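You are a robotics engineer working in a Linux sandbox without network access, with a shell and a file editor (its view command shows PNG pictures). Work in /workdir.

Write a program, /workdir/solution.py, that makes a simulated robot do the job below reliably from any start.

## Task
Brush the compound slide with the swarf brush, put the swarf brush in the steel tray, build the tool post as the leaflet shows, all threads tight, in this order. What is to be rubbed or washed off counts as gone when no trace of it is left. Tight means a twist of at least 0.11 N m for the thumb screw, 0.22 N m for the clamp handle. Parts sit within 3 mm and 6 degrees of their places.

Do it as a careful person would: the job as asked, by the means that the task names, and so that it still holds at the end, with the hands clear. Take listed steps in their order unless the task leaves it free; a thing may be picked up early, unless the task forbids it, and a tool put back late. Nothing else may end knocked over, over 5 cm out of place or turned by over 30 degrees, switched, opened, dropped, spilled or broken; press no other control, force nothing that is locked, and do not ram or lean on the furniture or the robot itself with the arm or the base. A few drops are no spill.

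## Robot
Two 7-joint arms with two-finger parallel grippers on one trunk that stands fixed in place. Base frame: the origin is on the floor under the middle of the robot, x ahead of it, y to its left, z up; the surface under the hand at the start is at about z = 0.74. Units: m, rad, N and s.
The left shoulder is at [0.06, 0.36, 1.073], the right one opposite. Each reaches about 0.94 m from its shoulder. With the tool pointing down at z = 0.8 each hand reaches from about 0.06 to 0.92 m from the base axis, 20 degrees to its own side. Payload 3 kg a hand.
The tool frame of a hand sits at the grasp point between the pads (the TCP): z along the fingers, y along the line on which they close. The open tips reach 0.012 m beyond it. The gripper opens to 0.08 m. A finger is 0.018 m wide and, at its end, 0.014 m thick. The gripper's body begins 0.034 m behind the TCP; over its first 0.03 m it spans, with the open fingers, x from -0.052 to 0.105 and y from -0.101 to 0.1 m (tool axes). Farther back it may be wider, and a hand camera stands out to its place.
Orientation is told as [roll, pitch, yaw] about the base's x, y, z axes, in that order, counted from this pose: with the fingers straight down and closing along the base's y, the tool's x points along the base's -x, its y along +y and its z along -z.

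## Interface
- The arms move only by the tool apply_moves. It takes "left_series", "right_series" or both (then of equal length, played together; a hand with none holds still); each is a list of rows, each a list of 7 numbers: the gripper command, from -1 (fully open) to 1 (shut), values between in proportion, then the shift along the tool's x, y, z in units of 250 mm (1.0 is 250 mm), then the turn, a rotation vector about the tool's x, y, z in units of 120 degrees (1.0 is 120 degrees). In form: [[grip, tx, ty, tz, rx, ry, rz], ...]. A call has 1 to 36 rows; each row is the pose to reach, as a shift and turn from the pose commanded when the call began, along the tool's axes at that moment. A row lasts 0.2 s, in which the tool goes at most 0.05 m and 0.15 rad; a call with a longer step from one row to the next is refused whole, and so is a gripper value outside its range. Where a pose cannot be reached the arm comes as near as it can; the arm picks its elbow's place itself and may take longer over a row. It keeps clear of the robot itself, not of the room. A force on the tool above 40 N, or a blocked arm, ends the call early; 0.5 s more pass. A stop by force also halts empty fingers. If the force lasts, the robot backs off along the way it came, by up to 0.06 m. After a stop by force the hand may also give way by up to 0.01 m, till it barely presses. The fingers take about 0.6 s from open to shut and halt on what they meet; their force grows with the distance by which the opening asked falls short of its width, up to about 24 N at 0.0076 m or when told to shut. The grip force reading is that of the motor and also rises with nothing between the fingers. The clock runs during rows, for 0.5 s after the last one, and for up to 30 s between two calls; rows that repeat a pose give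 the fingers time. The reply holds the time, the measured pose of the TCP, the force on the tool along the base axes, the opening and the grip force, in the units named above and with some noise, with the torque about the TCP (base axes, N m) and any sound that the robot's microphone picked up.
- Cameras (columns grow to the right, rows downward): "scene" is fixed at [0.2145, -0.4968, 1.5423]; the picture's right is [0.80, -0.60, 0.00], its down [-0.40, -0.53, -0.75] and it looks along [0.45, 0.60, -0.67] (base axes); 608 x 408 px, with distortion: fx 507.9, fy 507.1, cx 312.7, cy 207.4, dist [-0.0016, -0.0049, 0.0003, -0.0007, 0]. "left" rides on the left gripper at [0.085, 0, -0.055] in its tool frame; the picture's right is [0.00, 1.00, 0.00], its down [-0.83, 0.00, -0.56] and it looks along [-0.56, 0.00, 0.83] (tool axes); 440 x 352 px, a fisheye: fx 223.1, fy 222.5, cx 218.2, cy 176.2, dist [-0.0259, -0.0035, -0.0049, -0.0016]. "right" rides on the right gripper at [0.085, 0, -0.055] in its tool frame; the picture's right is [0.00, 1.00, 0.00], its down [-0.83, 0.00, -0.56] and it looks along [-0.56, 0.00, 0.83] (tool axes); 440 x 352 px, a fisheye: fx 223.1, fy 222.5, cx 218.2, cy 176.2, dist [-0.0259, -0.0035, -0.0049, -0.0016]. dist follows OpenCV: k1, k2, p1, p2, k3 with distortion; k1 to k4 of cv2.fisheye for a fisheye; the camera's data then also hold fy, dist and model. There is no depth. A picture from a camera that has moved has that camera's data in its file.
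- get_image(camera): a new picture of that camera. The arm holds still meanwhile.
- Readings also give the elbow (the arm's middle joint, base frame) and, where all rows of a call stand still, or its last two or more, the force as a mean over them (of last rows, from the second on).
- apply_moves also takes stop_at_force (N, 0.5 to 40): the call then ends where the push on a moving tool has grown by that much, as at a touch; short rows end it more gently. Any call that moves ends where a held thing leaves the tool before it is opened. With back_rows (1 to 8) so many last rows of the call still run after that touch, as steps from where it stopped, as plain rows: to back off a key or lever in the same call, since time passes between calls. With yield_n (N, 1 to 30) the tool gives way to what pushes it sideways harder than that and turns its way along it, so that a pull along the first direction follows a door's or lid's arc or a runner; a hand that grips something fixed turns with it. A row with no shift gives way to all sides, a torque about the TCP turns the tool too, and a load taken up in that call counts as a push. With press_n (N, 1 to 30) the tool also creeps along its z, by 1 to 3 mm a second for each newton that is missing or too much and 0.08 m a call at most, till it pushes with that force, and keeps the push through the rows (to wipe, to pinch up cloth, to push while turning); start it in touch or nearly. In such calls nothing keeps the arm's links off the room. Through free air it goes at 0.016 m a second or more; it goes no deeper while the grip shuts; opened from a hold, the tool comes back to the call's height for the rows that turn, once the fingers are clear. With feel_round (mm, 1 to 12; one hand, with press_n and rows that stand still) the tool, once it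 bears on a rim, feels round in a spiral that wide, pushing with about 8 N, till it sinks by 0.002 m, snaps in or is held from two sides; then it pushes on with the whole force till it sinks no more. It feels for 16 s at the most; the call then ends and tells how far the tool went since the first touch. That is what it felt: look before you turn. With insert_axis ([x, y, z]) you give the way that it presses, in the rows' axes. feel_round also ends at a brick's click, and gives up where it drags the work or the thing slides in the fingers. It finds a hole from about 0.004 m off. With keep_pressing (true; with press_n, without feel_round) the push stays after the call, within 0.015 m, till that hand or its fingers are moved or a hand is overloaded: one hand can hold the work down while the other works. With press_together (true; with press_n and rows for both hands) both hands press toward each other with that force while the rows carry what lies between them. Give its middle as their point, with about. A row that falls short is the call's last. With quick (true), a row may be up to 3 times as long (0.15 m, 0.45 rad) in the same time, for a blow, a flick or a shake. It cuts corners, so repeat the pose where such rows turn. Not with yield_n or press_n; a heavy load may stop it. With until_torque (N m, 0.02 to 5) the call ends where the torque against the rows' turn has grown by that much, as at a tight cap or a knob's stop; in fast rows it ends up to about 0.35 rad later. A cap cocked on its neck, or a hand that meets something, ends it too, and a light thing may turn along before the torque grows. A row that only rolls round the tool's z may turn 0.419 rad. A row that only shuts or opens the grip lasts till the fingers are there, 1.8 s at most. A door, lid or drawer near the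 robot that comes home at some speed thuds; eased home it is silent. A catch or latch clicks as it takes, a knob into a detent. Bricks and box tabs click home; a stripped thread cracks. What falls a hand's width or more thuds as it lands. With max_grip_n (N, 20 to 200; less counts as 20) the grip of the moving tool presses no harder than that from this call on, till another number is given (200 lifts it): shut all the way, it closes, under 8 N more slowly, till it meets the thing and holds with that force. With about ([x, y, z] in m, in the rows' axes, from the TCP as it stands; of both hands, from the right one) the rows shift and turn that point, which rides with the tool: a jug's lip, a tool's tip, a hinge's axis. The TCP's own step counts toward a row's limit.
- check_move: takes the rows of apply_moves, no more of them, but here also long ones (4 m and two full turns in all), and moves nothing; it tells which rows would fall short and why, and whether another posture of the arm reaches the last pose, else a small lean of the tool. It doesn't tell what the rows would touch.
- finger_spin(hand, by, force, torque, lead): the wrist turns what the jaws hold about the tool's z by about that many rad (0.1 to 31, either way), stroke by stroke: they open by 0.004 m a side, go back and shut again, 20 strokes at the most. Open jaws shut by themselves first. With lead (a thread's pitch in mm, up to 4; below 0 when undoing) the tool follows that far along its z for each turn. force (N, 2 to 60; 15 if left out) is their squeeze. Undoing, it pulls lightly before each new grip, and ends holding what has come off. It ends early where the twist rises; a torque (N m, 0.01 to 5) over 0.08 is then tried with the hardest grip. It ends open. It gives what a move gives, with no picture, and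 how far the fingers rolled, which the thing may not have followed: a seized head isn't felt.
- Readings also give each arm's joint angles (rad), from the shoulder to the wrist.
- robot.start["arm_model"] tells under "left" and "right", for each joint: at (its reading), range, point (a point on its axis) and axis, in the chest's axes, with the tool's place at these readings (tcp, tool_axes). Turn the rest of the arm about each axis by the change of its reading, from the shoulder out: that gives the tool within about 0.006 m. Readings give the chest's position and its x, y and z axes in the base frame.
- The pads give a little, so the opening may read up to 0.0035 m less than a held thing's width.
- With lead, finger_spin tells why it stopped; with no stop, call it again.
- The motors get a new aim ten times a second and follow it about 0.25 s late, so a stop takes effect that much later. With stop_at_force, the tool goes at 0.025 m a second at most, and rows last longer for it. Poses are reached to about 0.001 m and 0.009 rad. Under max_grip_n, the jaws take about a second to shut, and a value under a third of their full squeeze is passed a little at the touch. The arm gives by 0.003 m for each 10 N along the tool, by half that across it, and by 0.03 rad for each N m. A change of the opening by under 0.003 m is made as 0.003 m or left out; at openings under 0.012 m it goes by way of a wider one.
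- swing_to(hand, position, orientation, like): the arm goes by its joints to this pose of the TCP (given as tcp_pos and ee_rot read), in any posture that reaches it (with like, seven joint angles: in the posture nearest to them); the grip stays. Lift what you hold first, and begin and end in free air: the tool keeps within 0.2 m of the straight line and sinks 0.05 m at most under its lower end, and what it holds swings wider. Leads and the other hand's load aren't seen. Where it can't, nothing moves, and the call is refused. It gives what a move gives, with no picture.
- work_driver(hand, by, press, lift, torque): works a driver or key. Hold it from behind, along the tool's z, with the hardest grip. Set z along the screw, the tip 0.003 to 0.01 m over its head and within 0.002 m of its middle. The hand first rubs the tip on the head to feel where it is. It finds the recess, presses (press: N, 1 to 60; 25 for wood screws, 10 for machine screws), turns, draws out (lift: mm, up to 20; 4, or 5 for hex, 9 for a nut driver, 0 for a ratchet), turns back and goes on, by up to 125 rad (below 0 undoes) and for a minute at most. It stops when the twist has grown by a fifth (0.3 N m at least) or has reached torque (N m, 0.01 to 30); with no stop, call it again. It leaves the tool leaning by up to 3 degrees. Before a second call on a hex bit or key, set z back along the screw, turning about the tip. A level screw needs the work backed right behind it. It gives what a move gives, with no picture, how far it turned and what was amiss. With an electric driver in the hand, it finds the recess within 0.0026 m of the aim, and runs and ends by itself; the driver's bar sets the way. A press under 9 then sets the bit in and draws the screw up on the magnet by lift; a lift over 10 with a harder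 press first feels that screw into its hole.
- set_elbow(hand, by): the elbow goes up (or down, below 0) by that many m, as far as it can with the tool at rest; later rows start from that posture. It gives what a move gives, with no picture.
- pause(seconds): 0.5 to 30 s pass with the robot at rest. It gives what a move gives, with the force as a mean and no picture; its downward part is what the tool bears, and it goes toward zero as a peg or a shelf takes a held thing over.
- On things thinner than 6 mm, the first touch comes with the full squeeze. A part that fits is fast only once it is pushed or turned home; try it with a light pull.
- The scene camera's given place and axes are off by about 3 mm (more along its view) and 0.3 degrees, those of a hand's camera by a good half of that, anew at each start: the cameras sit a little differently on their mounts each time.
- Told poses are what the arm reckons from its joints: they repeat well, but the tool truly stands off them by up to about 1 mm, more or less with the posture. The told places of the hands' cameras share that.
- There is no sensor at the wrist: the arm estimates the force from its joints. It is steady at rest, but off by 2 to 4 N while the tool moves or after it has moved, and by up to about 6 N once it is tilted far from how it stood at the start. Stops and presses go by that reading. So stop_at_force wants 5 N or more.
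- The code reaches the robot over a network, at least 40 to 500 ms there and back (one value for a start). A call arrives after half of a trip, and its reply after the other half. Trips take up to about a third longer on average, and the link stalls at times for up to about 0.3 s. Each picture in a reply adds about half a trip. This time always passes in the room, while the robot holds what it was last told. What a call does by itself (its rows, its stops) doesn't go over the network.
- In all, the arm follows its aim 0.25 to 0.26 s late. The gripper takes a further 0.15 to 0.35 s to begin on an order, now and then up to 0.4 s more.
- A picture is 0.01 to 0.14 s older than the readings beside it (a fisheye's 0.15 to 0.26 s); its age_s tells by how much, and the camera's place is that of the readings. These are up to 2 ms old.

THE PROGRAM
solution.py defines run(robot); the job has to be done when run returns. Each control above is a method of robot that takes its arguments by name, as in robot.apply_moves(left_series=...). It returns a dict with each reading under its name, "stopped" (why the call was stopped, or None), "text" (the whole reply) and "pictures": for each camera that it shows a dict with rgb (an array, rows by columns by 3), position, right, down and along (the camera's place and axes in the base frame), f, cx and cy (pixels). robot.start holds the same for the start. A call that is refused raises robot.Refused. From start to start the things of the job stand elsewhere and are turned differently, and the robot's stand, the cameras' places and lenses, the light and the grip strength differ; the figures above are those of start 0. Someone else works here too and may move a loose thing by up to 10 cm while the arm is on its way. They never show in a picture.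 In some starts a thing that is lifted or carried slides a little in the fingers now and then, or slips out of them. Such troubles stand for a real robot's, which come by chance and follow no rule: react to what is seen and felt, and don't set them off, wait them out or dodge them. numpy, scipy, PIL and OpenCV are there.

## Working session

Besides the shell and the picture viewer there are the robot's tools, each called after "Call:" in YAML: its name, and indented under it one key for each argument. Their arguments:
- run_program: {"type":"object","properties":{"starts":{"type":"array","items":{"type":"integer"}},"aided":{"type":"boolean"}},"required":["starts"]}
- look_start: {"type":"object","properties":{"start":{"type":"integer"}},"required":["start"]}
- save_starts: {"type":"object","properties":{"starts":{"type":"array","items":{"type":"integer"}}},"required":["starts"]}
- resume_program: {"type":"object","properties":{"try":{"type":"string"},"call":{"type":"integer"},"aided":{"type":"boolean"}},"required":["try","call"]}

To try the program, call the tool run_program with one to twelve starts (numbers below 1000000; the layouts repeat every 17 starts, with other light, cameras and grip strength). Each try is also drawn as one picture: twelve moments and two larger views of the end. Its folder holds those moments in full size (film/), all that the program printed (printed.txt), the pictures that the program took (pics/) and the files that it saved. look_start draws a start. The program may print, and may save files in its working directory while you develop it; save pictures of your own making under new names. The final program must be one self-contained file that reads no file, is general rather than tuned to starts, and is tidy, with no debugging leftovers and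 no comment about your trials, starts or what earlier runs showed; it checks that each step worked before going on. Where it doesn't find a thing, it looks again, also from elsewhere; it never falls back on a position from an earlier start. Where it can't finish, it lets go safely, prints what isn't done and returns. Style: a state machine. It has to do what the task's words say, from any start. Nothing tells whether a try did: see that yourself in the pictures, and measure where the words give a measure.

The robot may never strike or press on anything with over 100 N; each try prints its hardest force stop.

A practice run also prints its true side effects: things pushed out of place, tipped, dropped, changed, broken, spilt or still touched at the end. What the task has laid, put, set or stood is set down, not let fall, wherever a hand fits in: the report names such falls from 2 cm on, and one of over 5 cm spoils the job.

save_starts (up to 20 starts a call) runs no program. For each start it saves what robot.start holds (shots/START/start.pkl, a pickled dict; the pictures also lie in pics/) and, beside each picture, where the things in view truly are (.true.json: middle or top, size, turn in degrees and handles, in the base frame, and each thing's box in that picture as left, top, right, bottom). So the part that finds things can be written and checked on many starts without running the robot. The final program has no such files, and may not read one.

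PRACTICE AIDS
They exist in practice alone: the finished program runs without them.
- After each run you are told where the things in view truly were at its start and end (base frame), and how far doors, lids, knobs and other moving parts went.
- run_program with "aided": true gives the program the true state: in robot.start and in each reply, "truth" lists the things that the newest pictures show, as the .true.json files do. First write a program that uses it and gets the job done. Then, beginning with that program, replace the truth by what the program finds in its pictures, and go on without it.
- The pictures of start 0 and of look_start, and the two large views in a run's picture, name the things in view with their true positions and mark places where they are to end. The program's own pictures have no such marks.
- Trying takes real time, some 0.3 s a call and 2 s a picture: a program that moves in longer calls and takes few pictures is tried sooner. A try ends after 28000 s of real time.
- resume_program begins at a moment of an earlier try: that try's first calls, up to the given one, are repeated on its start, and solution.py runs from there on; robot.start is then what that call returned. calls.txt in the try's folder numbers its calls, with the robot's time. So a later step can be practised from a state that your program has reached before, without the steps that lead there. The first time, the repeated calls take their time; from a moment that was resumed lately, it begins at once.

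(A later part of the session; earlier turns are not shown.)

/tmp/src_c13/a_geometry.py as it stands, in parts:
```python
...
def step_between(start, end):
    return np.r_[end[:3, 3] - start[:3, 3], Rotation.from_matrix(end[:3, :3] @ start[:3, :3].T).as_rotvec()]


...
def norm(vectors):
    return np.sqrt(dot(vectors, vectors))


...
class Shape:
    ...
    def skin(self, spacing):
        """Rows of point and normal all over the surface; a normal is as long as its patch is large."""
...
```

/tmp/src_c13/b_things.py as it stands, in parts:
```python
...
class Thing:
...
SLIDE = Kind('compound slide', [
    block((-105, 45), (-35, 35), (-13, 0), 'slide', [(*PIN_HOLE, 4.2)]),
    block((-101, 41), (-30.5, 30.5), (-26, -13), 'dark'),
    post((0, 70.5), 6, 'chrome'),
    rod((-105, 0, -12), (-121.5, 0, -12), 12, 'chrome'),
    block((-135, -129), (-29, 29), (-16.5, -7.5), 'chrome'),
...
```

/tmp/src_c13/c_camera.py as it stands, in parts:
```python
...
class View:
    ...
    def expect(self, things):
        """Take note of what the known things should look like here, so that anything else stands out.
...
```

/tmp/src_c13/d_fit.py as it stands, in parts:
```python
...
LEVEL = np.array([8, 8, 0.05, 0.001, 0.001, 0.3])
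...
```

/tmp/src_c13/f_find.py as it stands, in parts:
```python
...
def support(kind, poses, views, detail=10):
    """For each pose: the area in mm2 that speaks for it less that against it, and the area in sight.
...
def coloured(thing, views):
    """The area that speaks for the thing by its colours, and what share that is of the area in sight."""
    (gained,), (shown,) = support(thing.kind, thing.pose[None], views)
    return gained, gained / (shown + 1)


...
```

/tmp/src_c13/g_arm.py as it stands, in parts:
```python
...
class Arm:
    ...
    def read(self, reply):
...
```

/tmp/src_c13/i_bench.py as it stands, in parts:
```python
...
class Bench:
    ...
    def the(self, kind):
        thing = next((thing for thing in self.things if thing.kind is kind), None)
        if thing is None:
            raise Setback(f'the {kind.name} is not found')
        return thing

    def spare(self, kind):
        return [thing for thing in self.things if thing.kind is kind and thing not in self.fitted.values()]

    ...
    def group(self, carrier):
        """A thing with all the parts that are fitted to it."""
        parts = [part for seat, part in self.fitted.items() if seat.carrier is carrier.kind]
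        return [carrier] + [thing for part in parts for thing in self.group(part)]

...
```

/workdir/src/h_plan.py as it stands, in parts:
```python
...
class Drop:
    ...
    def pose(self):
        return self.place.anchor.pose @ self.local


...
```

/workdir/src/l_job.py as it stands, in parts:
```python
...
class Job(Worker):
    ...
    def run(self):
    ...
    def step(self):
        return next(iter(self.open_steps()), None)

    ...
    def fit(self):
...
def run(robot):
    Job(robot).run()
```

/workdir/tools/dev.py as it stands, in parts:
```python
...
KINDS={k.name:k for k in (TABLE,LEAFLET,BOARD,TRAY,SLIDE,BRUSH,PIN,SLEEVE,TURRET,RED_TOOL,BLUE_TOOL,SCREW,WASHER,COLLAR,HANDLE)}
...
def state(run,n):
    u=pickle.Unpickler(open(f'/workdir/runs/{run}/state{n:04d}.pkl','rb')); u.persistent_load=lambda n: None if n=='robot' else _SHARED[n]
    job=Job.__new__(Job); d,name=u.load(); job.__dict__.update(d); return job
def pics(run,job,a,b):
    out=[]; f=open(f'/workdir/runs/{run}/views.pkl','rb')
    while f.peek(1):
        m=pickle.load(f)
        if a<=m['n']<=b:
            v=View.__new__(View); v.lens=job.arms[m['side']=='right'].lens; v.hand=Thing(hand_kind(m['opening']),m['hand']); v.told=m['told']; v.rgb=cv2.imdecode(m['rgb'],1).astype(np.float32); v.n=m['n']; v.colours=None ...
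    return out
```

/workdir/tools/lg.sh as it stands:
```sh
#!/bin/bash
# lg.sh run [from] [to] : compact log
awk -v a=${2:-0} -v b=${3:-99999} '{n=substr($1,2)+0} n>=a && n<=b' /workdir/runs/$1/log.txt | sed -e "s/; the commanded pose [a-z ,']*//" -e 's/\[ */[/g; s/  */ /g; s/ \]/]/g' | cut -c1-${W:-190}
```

```bash
cd /workdir; W=150 tools/lg.sh 042_start60 770 777 | grep -v "confirm\|truth"; W=150 tools/lg.sh 042_start60 869 883 | grep -v "confirm\|truth \(sw\|tr\|th\|sp\|cl\)";  W=150 tools/lg.sh 042_start60 918 930 | grep -v "confirm\|truth \(sw\|tr\|th\|sp\|cl\)"; W=150 tools/lg.sh 042_start60 309 362; W=170 tools/lg.sh 042_start63 100 115
```

```text
[770 2105s] found 15 missing []
[770 2105s] ==== SCREW_IN thumb screw real 2898s
[770 2105s] plan stroke right 4.08 tilt 12.04 run 45 opening 27.2 [-1.14 0. 5.38] 180.0
[775 2123s] reached stopped in row 6 (right hand): the force on the tool changed by as much as was asked[-0.19 0.03 17.67]
[775 2123s] SETBACK the fingers do not get round the thing
[775 2123s] ==== RECOVER thumb screw real 2912s
[777 2127s] ==== SURVEY thumb screw real 2921s
[869 2352s] truth compound slide err [0.2 -3.3 0.2] tilt 0/0 yaw 96/-90.0 z 0.803 
[869 2352s] found 15 missing []
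[869 2352s] ==== ALIGN red tool real 3133s
[877 2375s] truth tool turret err [-0.6 -0.7 -0.1] tilt 0/0 yaw 83/-97.0 z 0.802 
[877 2375s] seat red tool 0.73 0.49 [5.49 -2.4 -0.44 -0. 0.09 -3.67]
[877 2375s] truth red tool err [-0.9 0.2 -0.6] tilt 0/0 yaw 169/79.0 z 0.798 
[877 2375s] plan stroke right 3.72 tilt 20.04 run 45 opening 27.2 [1.88 0. 5.17] 180.0
[881 2388s] reached stopped in row 4 (right hand): the force on the tool changed by as much as was asked[-0.08 -0.58 21.79]
[881 2388s] SETBACK the fingers do not get round the thing
[881 2388s] ==== RECOVER thumb screw real 3159s
[883 2393s] ==== SURVEY thumb screw real 3162s
[918 2476s] truth compound slide err [0.6 -3.2 0.2] tilt 0/0 yaw 97/-90.0 z 0.803 
[918 2476s] found 15 missing []
[918 2476s] ==== SCREW_IN thumb screw real 3226s
[918 2476s] plan stroke left 2.46 tilt 20.04 run 90 opening 27.2 [0. 0. 0.] 180.0
[923 2494s] reached stopped in row 3 (left hand): the force on the tool changed by as much as was asked[0.39 -0.26 25.19]
[923 2494s] SETBACK the fingers do not get round the thing
[923 2494s] ==== RECOVER thumb screw real 3241s
[925 2498s] ==== FINISH thumb screw real 3253s
[926 2500s] elbow [0.98 0.88 -0.7 1.31 0.4 0.83 0.47] [0.49 0.75 0. 1.31 -0.29 0.81 0.81]
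[927 2503s] swung [0.5 0.75 -0.01 1.31 -0.28 0.82 0.81] 0.58
[928 2508s] END real 3259s
[309 839s] seat thumb screw 0.65 0.06 [0.15 -0.01 -0.86 0.08 -0.06 0.]
[309 839s] truth thumb screw err [-1.3 -2. -1.2] tilt 0/0 yaw 86/-95.0 z 0.83 
[309 839s] REL 1 fit past 0.0 carrier -93.0
[309 839s] ==== SCREW_IN thumb screw real 1120s
[309 839s] plan stroke left 4.33 tilt 20.01 run 90 opening 27.2 [-1.03 0. 2.82] 180.0
[310 845s] lag [-2.14 0.89 -1.6 -0. -0. -0.]
[312 850s] elbow [0.36 -0.48 -0.6 2.31 -0.28 1.25 -0.09] [-0.33 -0.39 -0. 2.32 -0. 1.21 -0.32]
[313 852s] swung [-0.31 -0.38 -0.02 2.31 -0. 1.22 -0.32] 0.8
[314 857s] lag [0.56 1.39 -2.06 0.01 -0. 0.]
[316 862s] reached [0.08 -0.3 -1.19]
[317 864s] grip thumb screw 17.2 [-0.6 1.4 1.2]
[318 868s] stroke 0.6 90.0 89.99 force [-2.4 4.6 2.1] 
[319 874s] grip thumb screw 16.6 [-0.6 3.3 -0.5]
[320 877s] stroke 0.6 90.0 90.07 force [0.2 4.8 -0.6] 
[321 884s] grip thumb screw 16.9 [-1. 3.9 0.1]
[322 887s] stroke 0.6 90.0 90.05 force [1.6 5.6 1.7] 
[323 893s] grip thumb screw 16.9 [0.2 2.1 0.8]
[324 896s] stroke 0.6 90.0 90.26 force [2.7 5.3 -0.1] 
[325 903s] grip thumb screw 16.8 [0.5 3.3 0.3]
[326 906s] stroke 0.6 90.0 90.01 force [1.9 4.8 1.2] 
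[327 913s] grip thumb screw 16.8 [-1. 2.5 0.8]
[328 916s] stroke 0.6 90.0 90.2 force [3.6 4.1 1.1] 
[329 922s] grip thumb screw 16.8 [0.2 3.8 0.4]
[330 926s] stroke 0.6 90.0 89.86 force [2.8 4.6 0.4] 
[331 932s] grip thumb screw 16.8 [-0.6 3.8 0.2]
[332 935s] stroke 0.6 90.0 90.09 force [1.1 4.1 -0.2] 
[333 941s] grip thumb screw 16.8 [0.8 2.2 -0.1]
[334 944s] stroke 0.6 90.0 90.07 force [2.5 4.7 0.9] 
[335 950s] grip thumb screw 16.8 [-1. 3.5 -0.5]
[336 954s] stroke 0.6 90.0 90.11 force [1.7 4.8 0.1] 
[337 960s] grip thumb screw 16.8 [0.7 3.4 -0.1]
[338 964s] stroke 0.6 90.0 90.26 force [2.7 3.4 -0.6] 
[339 970s] grip thumb screw 16.8 [1.3 3.6 0.8]
[340 973s] stroke 0.6 90.0 90.17 force [2.2 2.5 0.5] 
[341 979s] grip thumb screw 16.8 [0.5 3.8 1.1]
[342 982s] stroke 0.6 90.0 89.78 force [1.7 4.5 2.] 
[343 989s] grip thumb screw 16.8 [0.5 3.3 0.2]
[344 992s] stroke 0.6 90.0 90.28 force [2.5 3.9 0.9] 
[345 998s] grip thumb screw 16.7 [1.5 2.3 1.2]
[346 1001s] stroke 0.6 90.0 89.9 force [2.7 4.1 0.5] 
[347 1008s] grip thumb screw 16.8 [-0.9 3.4 -0.5]
[348 1011s] stroke 0.6 90.0 89.88 force [1.1 4. 1.1] 
[349 1017s] grip thumb screw 16.7 [-0.1 1.4 0.8]
[350 1020s] stroke 0.6 90.0 89.82 force [0.6 1.5 3.6] 
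[354 1026s] confirm tool turret 0.7 0.1 [1.99 2.02 -0.01 -0. 0. -3.02]
[354 1026s] truth tool turret err [0.7 0.1 -0.1] tilt 0/0 yaw 83/-97.0 z 0.802 
[354 1026s] seat thumb screw 0.69 0.52 [-0.07 -0.02 0.58 0.07 -0.05 0.]
[354 1026s] truth thumb screw err [0.1 -0. 0.2] tilt 0/0 yaw 83/-135.0 z 0.825 
[354 1026s] REL 1 screw_in past 36.0 carrier -97.0
[354 1026s] ==== ALIGN red tool real 1540s
[361 1042s] confirm tool turret 0.71 0.29 [-0.68 -0.49 -0. 0. -0. -0.13]
[361 1042s] truth tool turret err [0. -0.3 -0.1] tilt 0/0 yaw 83/-97.0 z 0.802 
[361 1042s] seat red tool 0.76 0.46 [-0.04 -2.73 -0.11 0.02 0.18 -3.99]
[361 1042s] truth red tool err [-0.9 0.2 -0.2] tilt 0/0 yaw 169/79.0 z 0.798 
[361 1042s] plan stroke left 2.56 tilt 20.01 run 90 opening 27.2 [-1.03 0. 2.82] 180.0
[101 255s] hold swarf brush points 100 kept 0.26 slid 0.31 [1.91 -0.73 -0.06] opening 16.8
[101 255s] truth swarf brush err [-1.4 -2.7 -0.6] tilt 30/30 yaw 74/75.0 z 0.839 
[101 255s] confirm compound slide 0.6 0.73 [-0.1 0.31 -0. 0.01 0. 0.1]
[101 255s] truth compound slide err [-2. 1. 0.3] tilt 0/0 yaw 90/-90.0 z 0.803 
[101 255s] swarf left [0. 0.05 0.01 0.07] [2193, 2244, 2236, 2288]
[101 255s] drop goal 0.11 [688.91 -49.02 822.24] tilt 10.01 run 0 lift 0
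[108 278s] hold swarf brush points 99 kept 0.25 slid 0.31 [2.51 -1.2 -0.] opening 16.8
[108 278s] truth swarf brush err [-0.7 -2.1 -0.4] tilt 30/29 yaw 74/75.0 z 0.839 
[108 278s] confirm compound slide 0.67 0.74 [0.91 -0.09 -0. 0.01 0. 0.25]
[108 278s] truth compound slide err [-0.8 0.9 0.3] tilt 0/0 yaw 90/-90.0 z 0.803 
[108 278s] swarf left [0. 0.03 0. 0.07] [2193, 2244, 2236, 2288]
[108 278s] ==== STOW real 370s
[108 278s] drop goal 0.33 [744.6 335.22 766.] tilt 19.97 run 0 lift 0
[110 283s] hold swarf brush points 99 kept 0.09 slid 0.18 [3.04 0.55 1.55] opening 16.8
[110 283s] truth swarf brush err [-0.8 -0.6 -1.1] tilt 0/1 yaw -1/-1.0 z 0.791 
[110 283s] confirm tray 0.35 0.5 [-0.02 -1.06 -0. -0. 0. -0.05]
[110 283s] truth tray err [-0.4 -2.8 -0.] tilt 0/0 yaw 179/-90.0 z 0.764 
[110 283s] SETBACK the tray is no longer where it was
[110 283s] ==== RECOVER real 378s
[112 286s] Traceback (most recent call last):
```

```bash
cd /workdir; cat src/d*; grep -h "confirm tray" runs/03[4-9]*/log.txt runs/04*/log.txt | awk '{print $5, $6}' | sort -n | head -20 | tr '\n' ';'; echo; grep -n "def coloured" -A22 src/f*; grep -n "def nearest_views" -A8 src/f*
```

```text
# ---------------------------------------------------------------- fitting models to pictures

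@dataclass
class Edges:
    """Points of a thing's outline in one view, with the picture's edges found across each."""
    points: np.ndarray
    slopes: np.ndarray
    offsets: np.ndarray
    strengths: np.ndarray

    def match(self, moved, width):
        """For an outline moved by so many pixels: where the edges near it lie, and how sure that is."""
        weights = self.strengths * np.exp(-0.5 * ((self.offsets - moved[:, None]) / width) ** 2)
        total = weights.sum(1) + 1e-9
        return (weights * self.offsets).sum(1) / total, total / (total + 0.5)


def find_edges(view, thing, things, reach):
    points, tangents, first, second = thing.outline(view.eye).transpose(1, 0, 2)
    facing = np.array([dot(normal, view.eye - points) > 0 for normal in (first, second)])
    outward = unit(first + second)
    keep = facing.any(0)
    keep[keep] = view.shows((points + 0.4 * outward)[keep], things)
    points, tangents, outward = points[keep], tangents[keep], outward[keep]
    gradients = view.gradients(points)
    along = np.einsum('ni,nij->nj', tangents, gradients)
    across = unit(along[:, ::-1] * (1, -1))
    across *= np.where(np.einsum('ni,nij,nj->n', outward, gradients, across) < 0, -1, 1)[:, None]
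    steps = np.arange(-reach - 1.0, reach + 1.1, 0.5)
    lines = view.project(points)[:, None] + steps[:, None] * across[:, None]
    profile = sum(sample(view.rgb, lines + side * unit(along)[:, None]) for side in (-0.8, 0.8))
    level = profile.mean((1, 2))[:, None] + 100
    rise = norm(profile[:, 2:] - profile[:, :-2]) / level
    before, peak, after = rise[:, :-2], rise[:, 1:-1], rise[:, 2:]
    offsets = steps[2:-2] + 0.25 * np.clip((after - before) / np.maximum(2 * peak - before - after, 1e-6), -1, 1)
    strengths = (peak > before) * (peak >= after) * peak ** 2 / (peak ** 2 + 0.08 ** 2)
    strengths *= np.minimum(norm(along) / 0.5, 1)[:, None]
    return Edges(points, np.einsum('nij,nj->ni', gradients, across), offsets, strengths)


FREE = np.array([8, 8, 8, 0.3, 0.3, 0.3])
LEVEL = np.array([8, 8, 0.05, 0.001, 0.001, 0.3])
MOUNT = np.array([1.5, 1.5, 1.5, 0.005, 0.005, 0.005])


def pivoting(thing, pivot, spreads):
    """The slack of a thing that shifts along and turns about the axes of the pivot by about so much."""
    axes = pivot[:3, :3]
    steps = np.block([[axes, np.cross(axes.T, thing.place - pivot[:3, 3]).T], [0 * axes, axes]]) * spreads
    return steps @ steps.T


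def fit(slack, views, others, reaches=(5, 3, 2)):
    """Move things and lenses until outlines lie on the pictures' edges.

    slack gives for each how far it is likely off: three shifts and three turns, or a 6 x 6 covariance.
    Returns the share of the outlines that has found an edge.
    """
    movers = list(slack)
    slots = {mover: slice(6 * i, 6 * i + 6) for i, mover in enumerate(movers)}
    anchors = {mover: mover.pose if isinstance(mover, Thing) else np.eye(4) for mover in movers}
    things = [mover for mover in movers if isinstance(mover, Thing)]
    scene = things + [thing for thing in others if thing not in slack]
    stiffness = np.zeros((6 * len(movers),) * 2)
    for mover, spread in slack.items():
        stiffness[slots[mover], slots[mover]] = inv(np.diag(spread ** 2) if spread.ndim == 1 else spread)
    for reach in reaches:
        found, blocks = [], []
        for view, thing in itertools.product(views, things):
            edges = find_edges(view, thing, scene, reach)
            rows = np.zeros((len(edges.points), len(stiffness)))
            rows[:, slots[thing]] = np.c_[edges.slopes, np.cross(edges.points - thing.place, edges.slopes)]
            if view.lens in slack:
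                axes, turning = view.told[:3, :3], np.cross(edges.points - view.eye, edges.slopes)
                rows[:, slots[view.lens]] = -np.c_[edges.slopes @ axes, turning @ axes]
            found.append(edges)
            blocks.append(rows)
        edges = Edges(*(np.concatenate([getattr(e, name) for e in found]) for name in Edges.__annotations__))
        rows, step = np.concatenate(blocks), np.zeros(len(stiffness))
        if not len(rows):
            return 0.0
        strayed = np.concatenate([step_between(anchors[mover], mover.pose) for mover in movers])
        for width in np.geomspace(0.6 * reach, max(0.2 * reach, 0.6), 10):
            targets, sureness = edges.match(rows @ step, width)
            weighted = rows.T * sureness / 4
            step = np.linalg.solve(weighted @ rows + stiffness, weighted @ targets - stiffness @ strayed)
        for mover in movers:
            mover.pose = nudged(mover.pose, step[slots[mover]])
    return 1.5 * edges.match(rows @ step, 0.7)[1].mean()
0.35 0.5;0.39 0.44;0.41 0.36;0.41 0.54;0.42 0.36;0.42 0.47;0.43 0.38;0.43 0.5;0.44 0.49;0.46 0.41;0.46 0.6;0.48 0.51;0.49 0.45;0.49 0.49;0.49 0.49;0.49 0.51;0.51 0.54;0.53 0.55;0.54 0.7;0.62 0.37;
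229:def coloured(thing, views):
230-    """The area that speaks for the thing by its colours, and what share that is of the area in sight."""
231-    (gained,), (shown,) = support(thing.kind, thing.pose[None], views)
232-    return gained, gained / (shown + 1)
233-
234-
235-def convincing(outlined, share):
236-    return outlined > 0.5 and share > 0 and outlined + 0.5 * share > 0.67
237-
238-
239-def overlap(first, second):
240-    points = np.vstack([apply(first.pose, first.kind.skin[0]), [shape.pose[:3, 3] for shape in first.shapes()]])
241-    return min(shape.distance(points).min() for shape in second.shapes()) < -2
242-
243-
244-def on_stand(kind, stand, views):
245-    """The most likely pose of a thing that is on this stand."""
246-    poses = stand @ np.array([turn('z', angle) for angle in np.arange(0, kind.repeat or 1, 5)])
247-    return poses[[np.argmax(support(kind, poses, views)[0])]]
248-
249-
250-def search(wanted, views, scene, any_look=False, shunned=()):
251-    """Find things of the wanted kinds, as many of each as it is listed, among what the scene doesn't explain.
56:def nearest_views(views, point, count):
57-    """The views that show a point best."""
58-    def worth(view):
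59-        toward = point - view.eye
60-        return (sample(view.depth, view.project(point)) > norm(toward) - 30) * (unit(toward) @ view.pose[:3, 2]) / norm(toward)
61-    return sorted(views, key=worth, reverse=True)[:count]
62-
63-
64-def support(kind, poses, views, detail=10):
```

```bash
cd /workdir; export OMP_NUM_THREADS=1 OPENBLAS_NUM_THREADS=1; cat > /tmp/t_slide.py <<'EOF'
exec(open('/workdir/tools/dev.py').read())
import re
TRACE=False
def one(run):
    log=open(f'/workdir/runs/{run}/log.txt').read()
    states=[(int(m[1]),m[2]) for m in re.finditer(r'\[(\d+) \S+ ==== (.*?) real',log)]
    calls=sorted({int(m[1]) for m in re.finditer(r'\[(\d+) \S+ confirm compound slide',log)})
    first=state(run,[s for s in states if s[0]>20][0][0]); ref=first.bench.the(SLIDE).pose.copy()
    allv={v.n:v for v in pics(run,first,100,9999)}; out=[]
    for n in calls:
        s=[s for s in states if s[0]<n][-1]
        if n not in allv or not s[1].startswith(('FIT thr','FIT spa','FIT cla','RUN','CLAMP','FIT tool','FIT cen')): continue
        job=state(run,s[0]); b=job.bench; v=allv[n]; sl=b.the(SLIDE)
        if v.m['load']:
            t=b.spare(KINDS[v.m['load']])[0]; t.pose=v.m['hand']@v.m['hold']
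        elif s[1].startswith('FIT'):
            nx=state(run,[x for x in states if x[0]>=n][0][0]); b.spare(job.step.seat.kind)[0].pose=nx.bench.the(job.step.seat.kind).pose
        row=f'{run[4:]} {n} {s[1][:12]:12} {"L" if v.m["load"] else "-"}'
        for whole,scene in ((b.whole(sl),b.scene(*b.group(sl))),(Thing(SLIDE,sl.pose),b.scene(sl))):
            v.expect(scene); sup=support(whole.kind,whole.pose[None],[v])[1][0]/norm(whole.kind.skin[1]).sum()
            o=fit({whole:LEVEL*(0.3,0.3,1,1,1,0.1)},[v],scene); d=step_between(ref,whole.pose)
            row+=f' | {sup:.2f} o {o:.2f} c {coloured(whole,[v])[1]:5.2f} d {d[0]:4.1f} {d[1]:4.1f} {np.degrees(d[5]):4.1f}'
        out.append(row)
    print('\n'.join(out[:13]+out[-1:]),flush=True)
from multiprocessing import Pool
Pool(2).map(one,sys.argv[1:],1)
EOF
python3 /tmp/t_slide.py 042_start59 042_start62 037_start50 037_start53 036_start74 037_start55
```

```text
start62 114 FIT centre s L | 0.18 o 0.70 c  0.88 d  0.4  0.1  0.1 | 0.18 o 0.72 c  0.87 d  0.4 -0.1  0.1
start62 138 FIT tool tur L | 0.17 o 0.74 c  0.55 d  0.1  0.5 -0.0 | 0.14 o 0.80 c  0.74 d  0.0  0.5 -0.0
start62 688 FIT thrust w L | 0.26 o 0.73 c  0.39 d  0.1  0.5 -0.2 | 0.17 o 0.79 c  0.61 d -0.3  0.6 -0.1
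start62 713 FIT spacing  L | 0.26 o 0.71 c  0.39 d  0.6 -0.1 -0.2 | 0.17 o 0.81 c  0.62 d  0.4 -0.1 -0.2
start62 737 FIT clamp ha L | 0.12 o 0.68 c -0.14 d  0.2 -0.3  0.6 | 0.03 o 0.70 c -0.14 d  0.1  0.2  0.2
start62 760 RUN_DOWN cla - | 0.26 o 0.66 c  0.35 d  0.2 -0.2 -0.0 | 0.13 o 0.80 c  0.63 d -0.2 -0.2 -0.0
start62 772 RUN_DOWN cla - | 0.26 o 0.65 c  0.33 d  0.2  0.0 -0.2 | 0.13 o 0.81 c  0.63 d -0.4 -0.0  0.0
start62 784 RUN_DOWN cla - | 0.26 o 0.65 c  0.35 d  0.2  0.1 -0.1 | 0.13 o 0.82 c  0.63 d -0.3  0.1 -0.1
start62 796 RUN_DOWN cla - | 0.26 o 0.64 c  0.32 d  0.3  0.2 -0.1 | 0.12 o 0.80 c  0.63 d -0.3  0.0  0.2
start62 808 RUN_DOWN cla - | 0.26 o 0.64 c  0.35 d  0.2 -0.2 -0.1 | 0.13 o 0.79 c  0.62 d -0.2 -0.2  0.0
start62 820 RUN_DOWN cla - | 0.26 o 0.63 c  0.28 d  0.4  0.3 -0.2 | 0.12 o 0.77 c  0.69 d -0.0 -0.3 -0.2
start62 832 RUN_DOWN cla - | 0.26 o 0.63 c  0.33 d  0.1  0.0 -0.1 | 0.12 o 0.81 c  0.62 d -0.2  0.0  0.0
start62 843 RUN_DOWN cla - | 0.27 o 0.56 c  0.35 d  0.2  0.4 -0.2 | 0.18 o 0.78 c  0.60 d  0.4  0.7 -0.4
start62 878 CLAMP clamp  - | 0.26 o 0.66 c  0.26 d  0.3  0.5 -0.3 | 0.13 o 0.77 c  0.47 d  0.4  0.1 -0.2
start59 138 FIT centre s L | 0.12 o 0.85 c  0.85 d -0.3  1.2  0.0 | 0.11 o 0.85 c  0.83 d -0.3  1.2  0.1
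start59 163 FIT tool tur L | 0.25 o 0.78 c  0.66 d -1.2  0.7  0.4 | 0.23 o 0.79 c  0.69 d -1.1  0.6  0.3
start59 682 FIT thrust w L | 0.21 o 0.65 c  0.27 d -0.5  1.4  0.6 | 0.06 o 0.69 c  0.47 d  0.3  0.7 -0.6
start59 706 FIT spacing  L | 0.22 o 0.65 c  0.30 d -1.0  0.8  1.4 | 0.06 o 0.67 c  0.50 d  0.2  0.4  0.1
start59 729 FIT clamp ha L | 0.22 o 0.68 c  0.27 d -1.3 -0.4  1.5 | 0.10 o 0.68 c  0.39 d -0.6  0.9  0.3
start59 751 RUN_DOWN cla - | 0.26 o 0.58 c  0.42 d -1.6  0.7  1.4 | 0.15 o 0.74 c  0.73 d  0.0  0.3 -0.2
start59 763 RUN_DOWN cla - | 0.26 o 0.60 c  0.42 d -1.6  0.8  1.5 | 0.15 o 0.73 c  0.73 d -0.0  0.5 -0.1
start59 775 RUN_DOWN cla - | 0.26 o 0.59 c  0.42 d -1.6  1.0  1.5 | 0.15 o 0.73 c  0.73 d -0.0  0.6 -0.1
start59 787 RUN_DOWN cla - | 0.25 o 0.57 c  0.38 d -1.8  0.9  1.7 | 0.15 o 0.72 c  0.72 d -0.2  0.5 -0.0
start59 799 RUN_DOWN cla - | 0.25 o 0.58 c  0.40 d -1.9  0.9  1.5 | 0.15 o 0.72 c  0.71 d -0.4  0.4  0.0
start59 811 RUN_DOWN cla - | 0.25 o 0.52 c  0.38 d -1.9  0.5  1.4 | 0.15 o 0.69 c  0.72 d -0.2  0.2  0.0
start59 823 RUN_DOWN cla - | 0.25 o 0.58 c  0.39 d -2.1  0.9  1.6 | 0.15 o 0.74 c  0.73 d -0.4  0.5 -0.0
start59 834 RUN_DOWN cla - | 0.25 o 0.55 c  0.27 d -1.8  1.0  1.3 | 0.08 o 0.66 c  0.35 d -1.0  0.8  0.0
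start59 949 CLAMP clamp  - | 0.23 o 0.58 c  0.49 d -1.6  0.9  0.4 | 0.14 o 0.82 c  0.86 d -0.7  0.3 -0.2
start50 110 FIT centre s L | 0.29 o 0.69 c  0.79 d  0.1 -0.4  0.1 | 0.28 o 0.70 c  0.78 d  0.1 -0.4  0.1
start50 133 FIT tool tur L | 0.25 o 0.77 c  0.68 d -0.9  0.4  0.2 | 0.23 o 0.81 c  0.71 d -0.9  0.4  0.2
start50 711 FIT thrust w L | 0.26 o 0.69 c  0.40 d -0.0  0.3 -0.1 | 0.16 o 0.76 c  0.58 d  0.3  0.2 -0.3
start50 756 FIT spacing  L | 0.25 o 0.67 c  0.21 d  0.5  0.2 -0.3 | 0.09 o 0.72 c  0.36 d  0.8 -0.4 -0.6
start50 781 FIT clamp ha L | 0.19 o 0.63 c  0.24 d -1.1  0.6 -0.2 | 0.08 o 0.65 c  0.39 d -0.6  0.2 -0.6
start50 801 RUN_DOWN cla - | 0.25 o 0.63 c  0.41 d -0.8  0.5  0.2 | 0.15 o 0.76 c  0.75 d -0.2  0.4 -0.1
start50 813 RUN_DOWN cla - | 0.25 o 0.63 c  0.42 d -0.5  0.5  0.3 | 0.15 o 0.73 c  0.74 d -0.1  0.6 -0.0
start50 827 RUN_DOWN cla - | 0.25 o 0.62 c  0.41 d -0.9  0.2  0.1 | 0.15 o 0.73 c  0.73 d -0.2  0.2 -0.2
start50 839 RUN_DOWN cla - | 0.25 o 0.62 c  0.43 d -0.7  0.4  0.2 | 0.15 o 0.73 c  0.74 d -0.2  0.4  0.1
start50 851 RUN_DOWN cla - | 0.25 o 0.61 c  0.41 d -0.8  0.3  0.2 | 0.15 o 0.75 c  0.73 d -0.2  0.2  0.0
start50 863 RUN_DOWN cla - | 0.25 o 0.62 c  0.43 d -1.0  0.2  0.3 | 0.15 o 0.76 c  0.73 d -0.5  0.1  0.1
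start50 875 RUN_DOWN cla - | 0.25 o 0.62 c  0.41 d -1.1  0.1  0.3 | 0.15 o 0.76 c  0.73 d -0.4  0.2  0.0
start50 886 RUN_DOWN cla - | 0.25 o 0.53 c  0.28 d -0.8 -0.1  0.2 | 0.09 o 0.67 c  0.54 d -0.6 -0.1  0.1
start50 898 CLAMP clamp  - | 0.20 o 0.59 c  0.45 d -0.6  0.7  0.1 | 0.09 o 0.73 c  0.81 d  0.2  1.0 -0.2
start53 202 FIT centre s L | 0.27 o 0.71 c  0.81 d -0.1  0.2  0.0 | 0.26 o 0.70 c  0.82 d -0.1  0.1 -0.0
start53 225 FIT tool tur L | 0.11 o 0.71 c  0.75 d  0.1  0.5  0.4 | 0.10 o 0.69 c  0.85 d -0.0  0.6  0.2
start53 736 FIT thrust w L | 0.26 o 0.68 c  0.27 d -0.0  0.4 -0.4 | 0.16 o 0.76 c  0.51 d  0.1  0.4 -0.6
start53 760 FIT spacing  L | 0.26 o 0.70 c  0.33 d  0.4  0.3 -0.4 | 0.16 o 0.78 c  0.58 d  0.1  0.2 -0.3
start53 784 FIT clamp ha L | 0.23 o 0.67 c  0.50 d  0.5  0.6 -0.3 | 0.11 o 0.76 c  0.72 d  0.1 -0.5 -0.3
start53 806 RUN_DOWN cla - | 0.26 o 0.66 c  0.41 d  0.6  0.4 -0.4 | 0.16 o 0.78 c  0.79 d  0.5  0.3 -0.3
start53 818 RUN_DOWN cla - | 0.26 o 0.68 c  0.41 d  0.8  0.8 -0.3 | 0.16 o 0.79 c  0.78 d  0.6  0.6 -0.3
start53 830 RUN_DOWN cla - | 0.26 o 0.63 c  0.39 d  0.5  0.8 -0.3 | 0.16 o 0.77 c  0.77 d  0.5  0.5 -0.3
start53 842 RUN_DOWN cla - | 0.26 o 0.66 c  0.40 d  0.6  0.7 -0.3 | 0.16 o 0.78 c  0.78 d  0.5  0.6 -0.2
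start53 854 RUN_DOWN cla - | 0.26 o 0.65 c  0.39 d  0.7  0.7 -0.4 | 0.16 o 0.78 c  0.80 d  0.6  0.4 -0.4
start53 866 RUN_DOWN cla - | 0.26 o 0.66 c  0.39 d  0.6  0.7 -0.4 | 0.16 o 0.78 c  0.79 d  0.5  0.6 -0.3
start53 878 RUN_DOWN cla - | 0.26 o 0.64 c  0.40 d  0.5  0.7 -0.3 | 0.16 o 0.76 c  0.79 d  0.5  0.6 -0.3
start53 889 RUN_DOWN cla - | 0.25 o 0.55 c  0.29 d  0.2  0.8 -0.4 | 0.09 o 0.65 c  0.51 d -0.0  0.5 -0.6
start53 901 CLAMP clamp  - | 0.17 o 0.57 c  0.41 d -0.3  0.5 -0.1 | 0.06 o 0.81 c  0.94 d  0.0  0.7 -0.5
start55 192 FIT centre s L | 0.26 o 0.83 c  0.86 d  1.2  0.1  0.1 | 0.25 o 0.84 c  0.86 d  1.2  0.1  0.1
start55 268 FIT tool tur L | 0.25 o 0.83 c  0.66 d -1.0 -0.2  0.3 | 0.24 o 0.85 c  0.71 d -0.8 -0.1  0.2
start55 268 FIT tool tur L | 0.25 o 0.83 c  0.66 d -1.0 -0.2  0.3 | 0.24 o 0.85 c  0.71 d -0.8 -0.1  0.2
start74 152 FIT centre s L | 0.15 o 0.80 c  0.75 d  0.1  0.5  0.2 | 0.15 o 0.82 c  0.76 d  0.2  0.5  0.2
start74 175 FIT tool tur L | 0.29 o 0.73 c  0.63 d  0.4  0.5  0.2 | 0.26 o 0.75 c  0.69 d  0.6  0.6  0.2
start74 895 FIT thrust w L | 0.25 o 0.61 c  0.37 d -0.3 -0.1 -1.0 | 0.16 o 0.69 c  0.58 d -0.4 -0.1 -1.0
start74 899 FIT thrust w L | 0.25 o 0.61 c  0.36 d -0.3 -0.5 -1.0 | 0.16 o 0.70 c  0.59 d -0.5 -0.3 -0.9
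start74 1040 FIT thrust w L | 0.25 o 0.63 c  0.38 d -0.7 -0.3 -0.9 | 0.16 o 0.72 c  0.60 d -0.9 -0.1 -0.8
start74 1044 FIT thrust w L | 0.25 o 0.62 c  0.37 d -0.7 -0.1 -0.7 | 0.16 o 0.71 c  0.60 d -0.9 -0.0 -0.7
start74 1236 FIT thrust w L | 0.20 o 0.63 c  0.38 d -0.3 -0.6 -0.9 | 0.06 o 0.62 c  0.50 d -1.2 -0.0 -0.8
start74 1240 FIT thrust w L | 0.20 o 0.60 c  0.37 d  0.0 -0.6 -1.0 | 0.06 o 0.58 c  0.51 d -1.2 -0.0 -0.7
start74 1370 FIT spacing  L | 0.23 o 0.60 c  0.15 d -0.7  0.2 -1.0 | 0.16 o 0.71 c  0.35 d -0.8  0.2 -1.0
start74 1394 FIT clamp ha L | 0.18 o 0.59 c  0.08 d -1.3 -0.5 -1.2 | 0.06 o 0.59 c -0.22 d -0.8  0.2 -1.2
start74 1394 FIT clamp ha L | 0.18 o 0.59 c  0.08 d -1.3 -0.5 -1.2 | 0.06 o 0.59 c -0.22 d -0.8  0.2 -1.2
```

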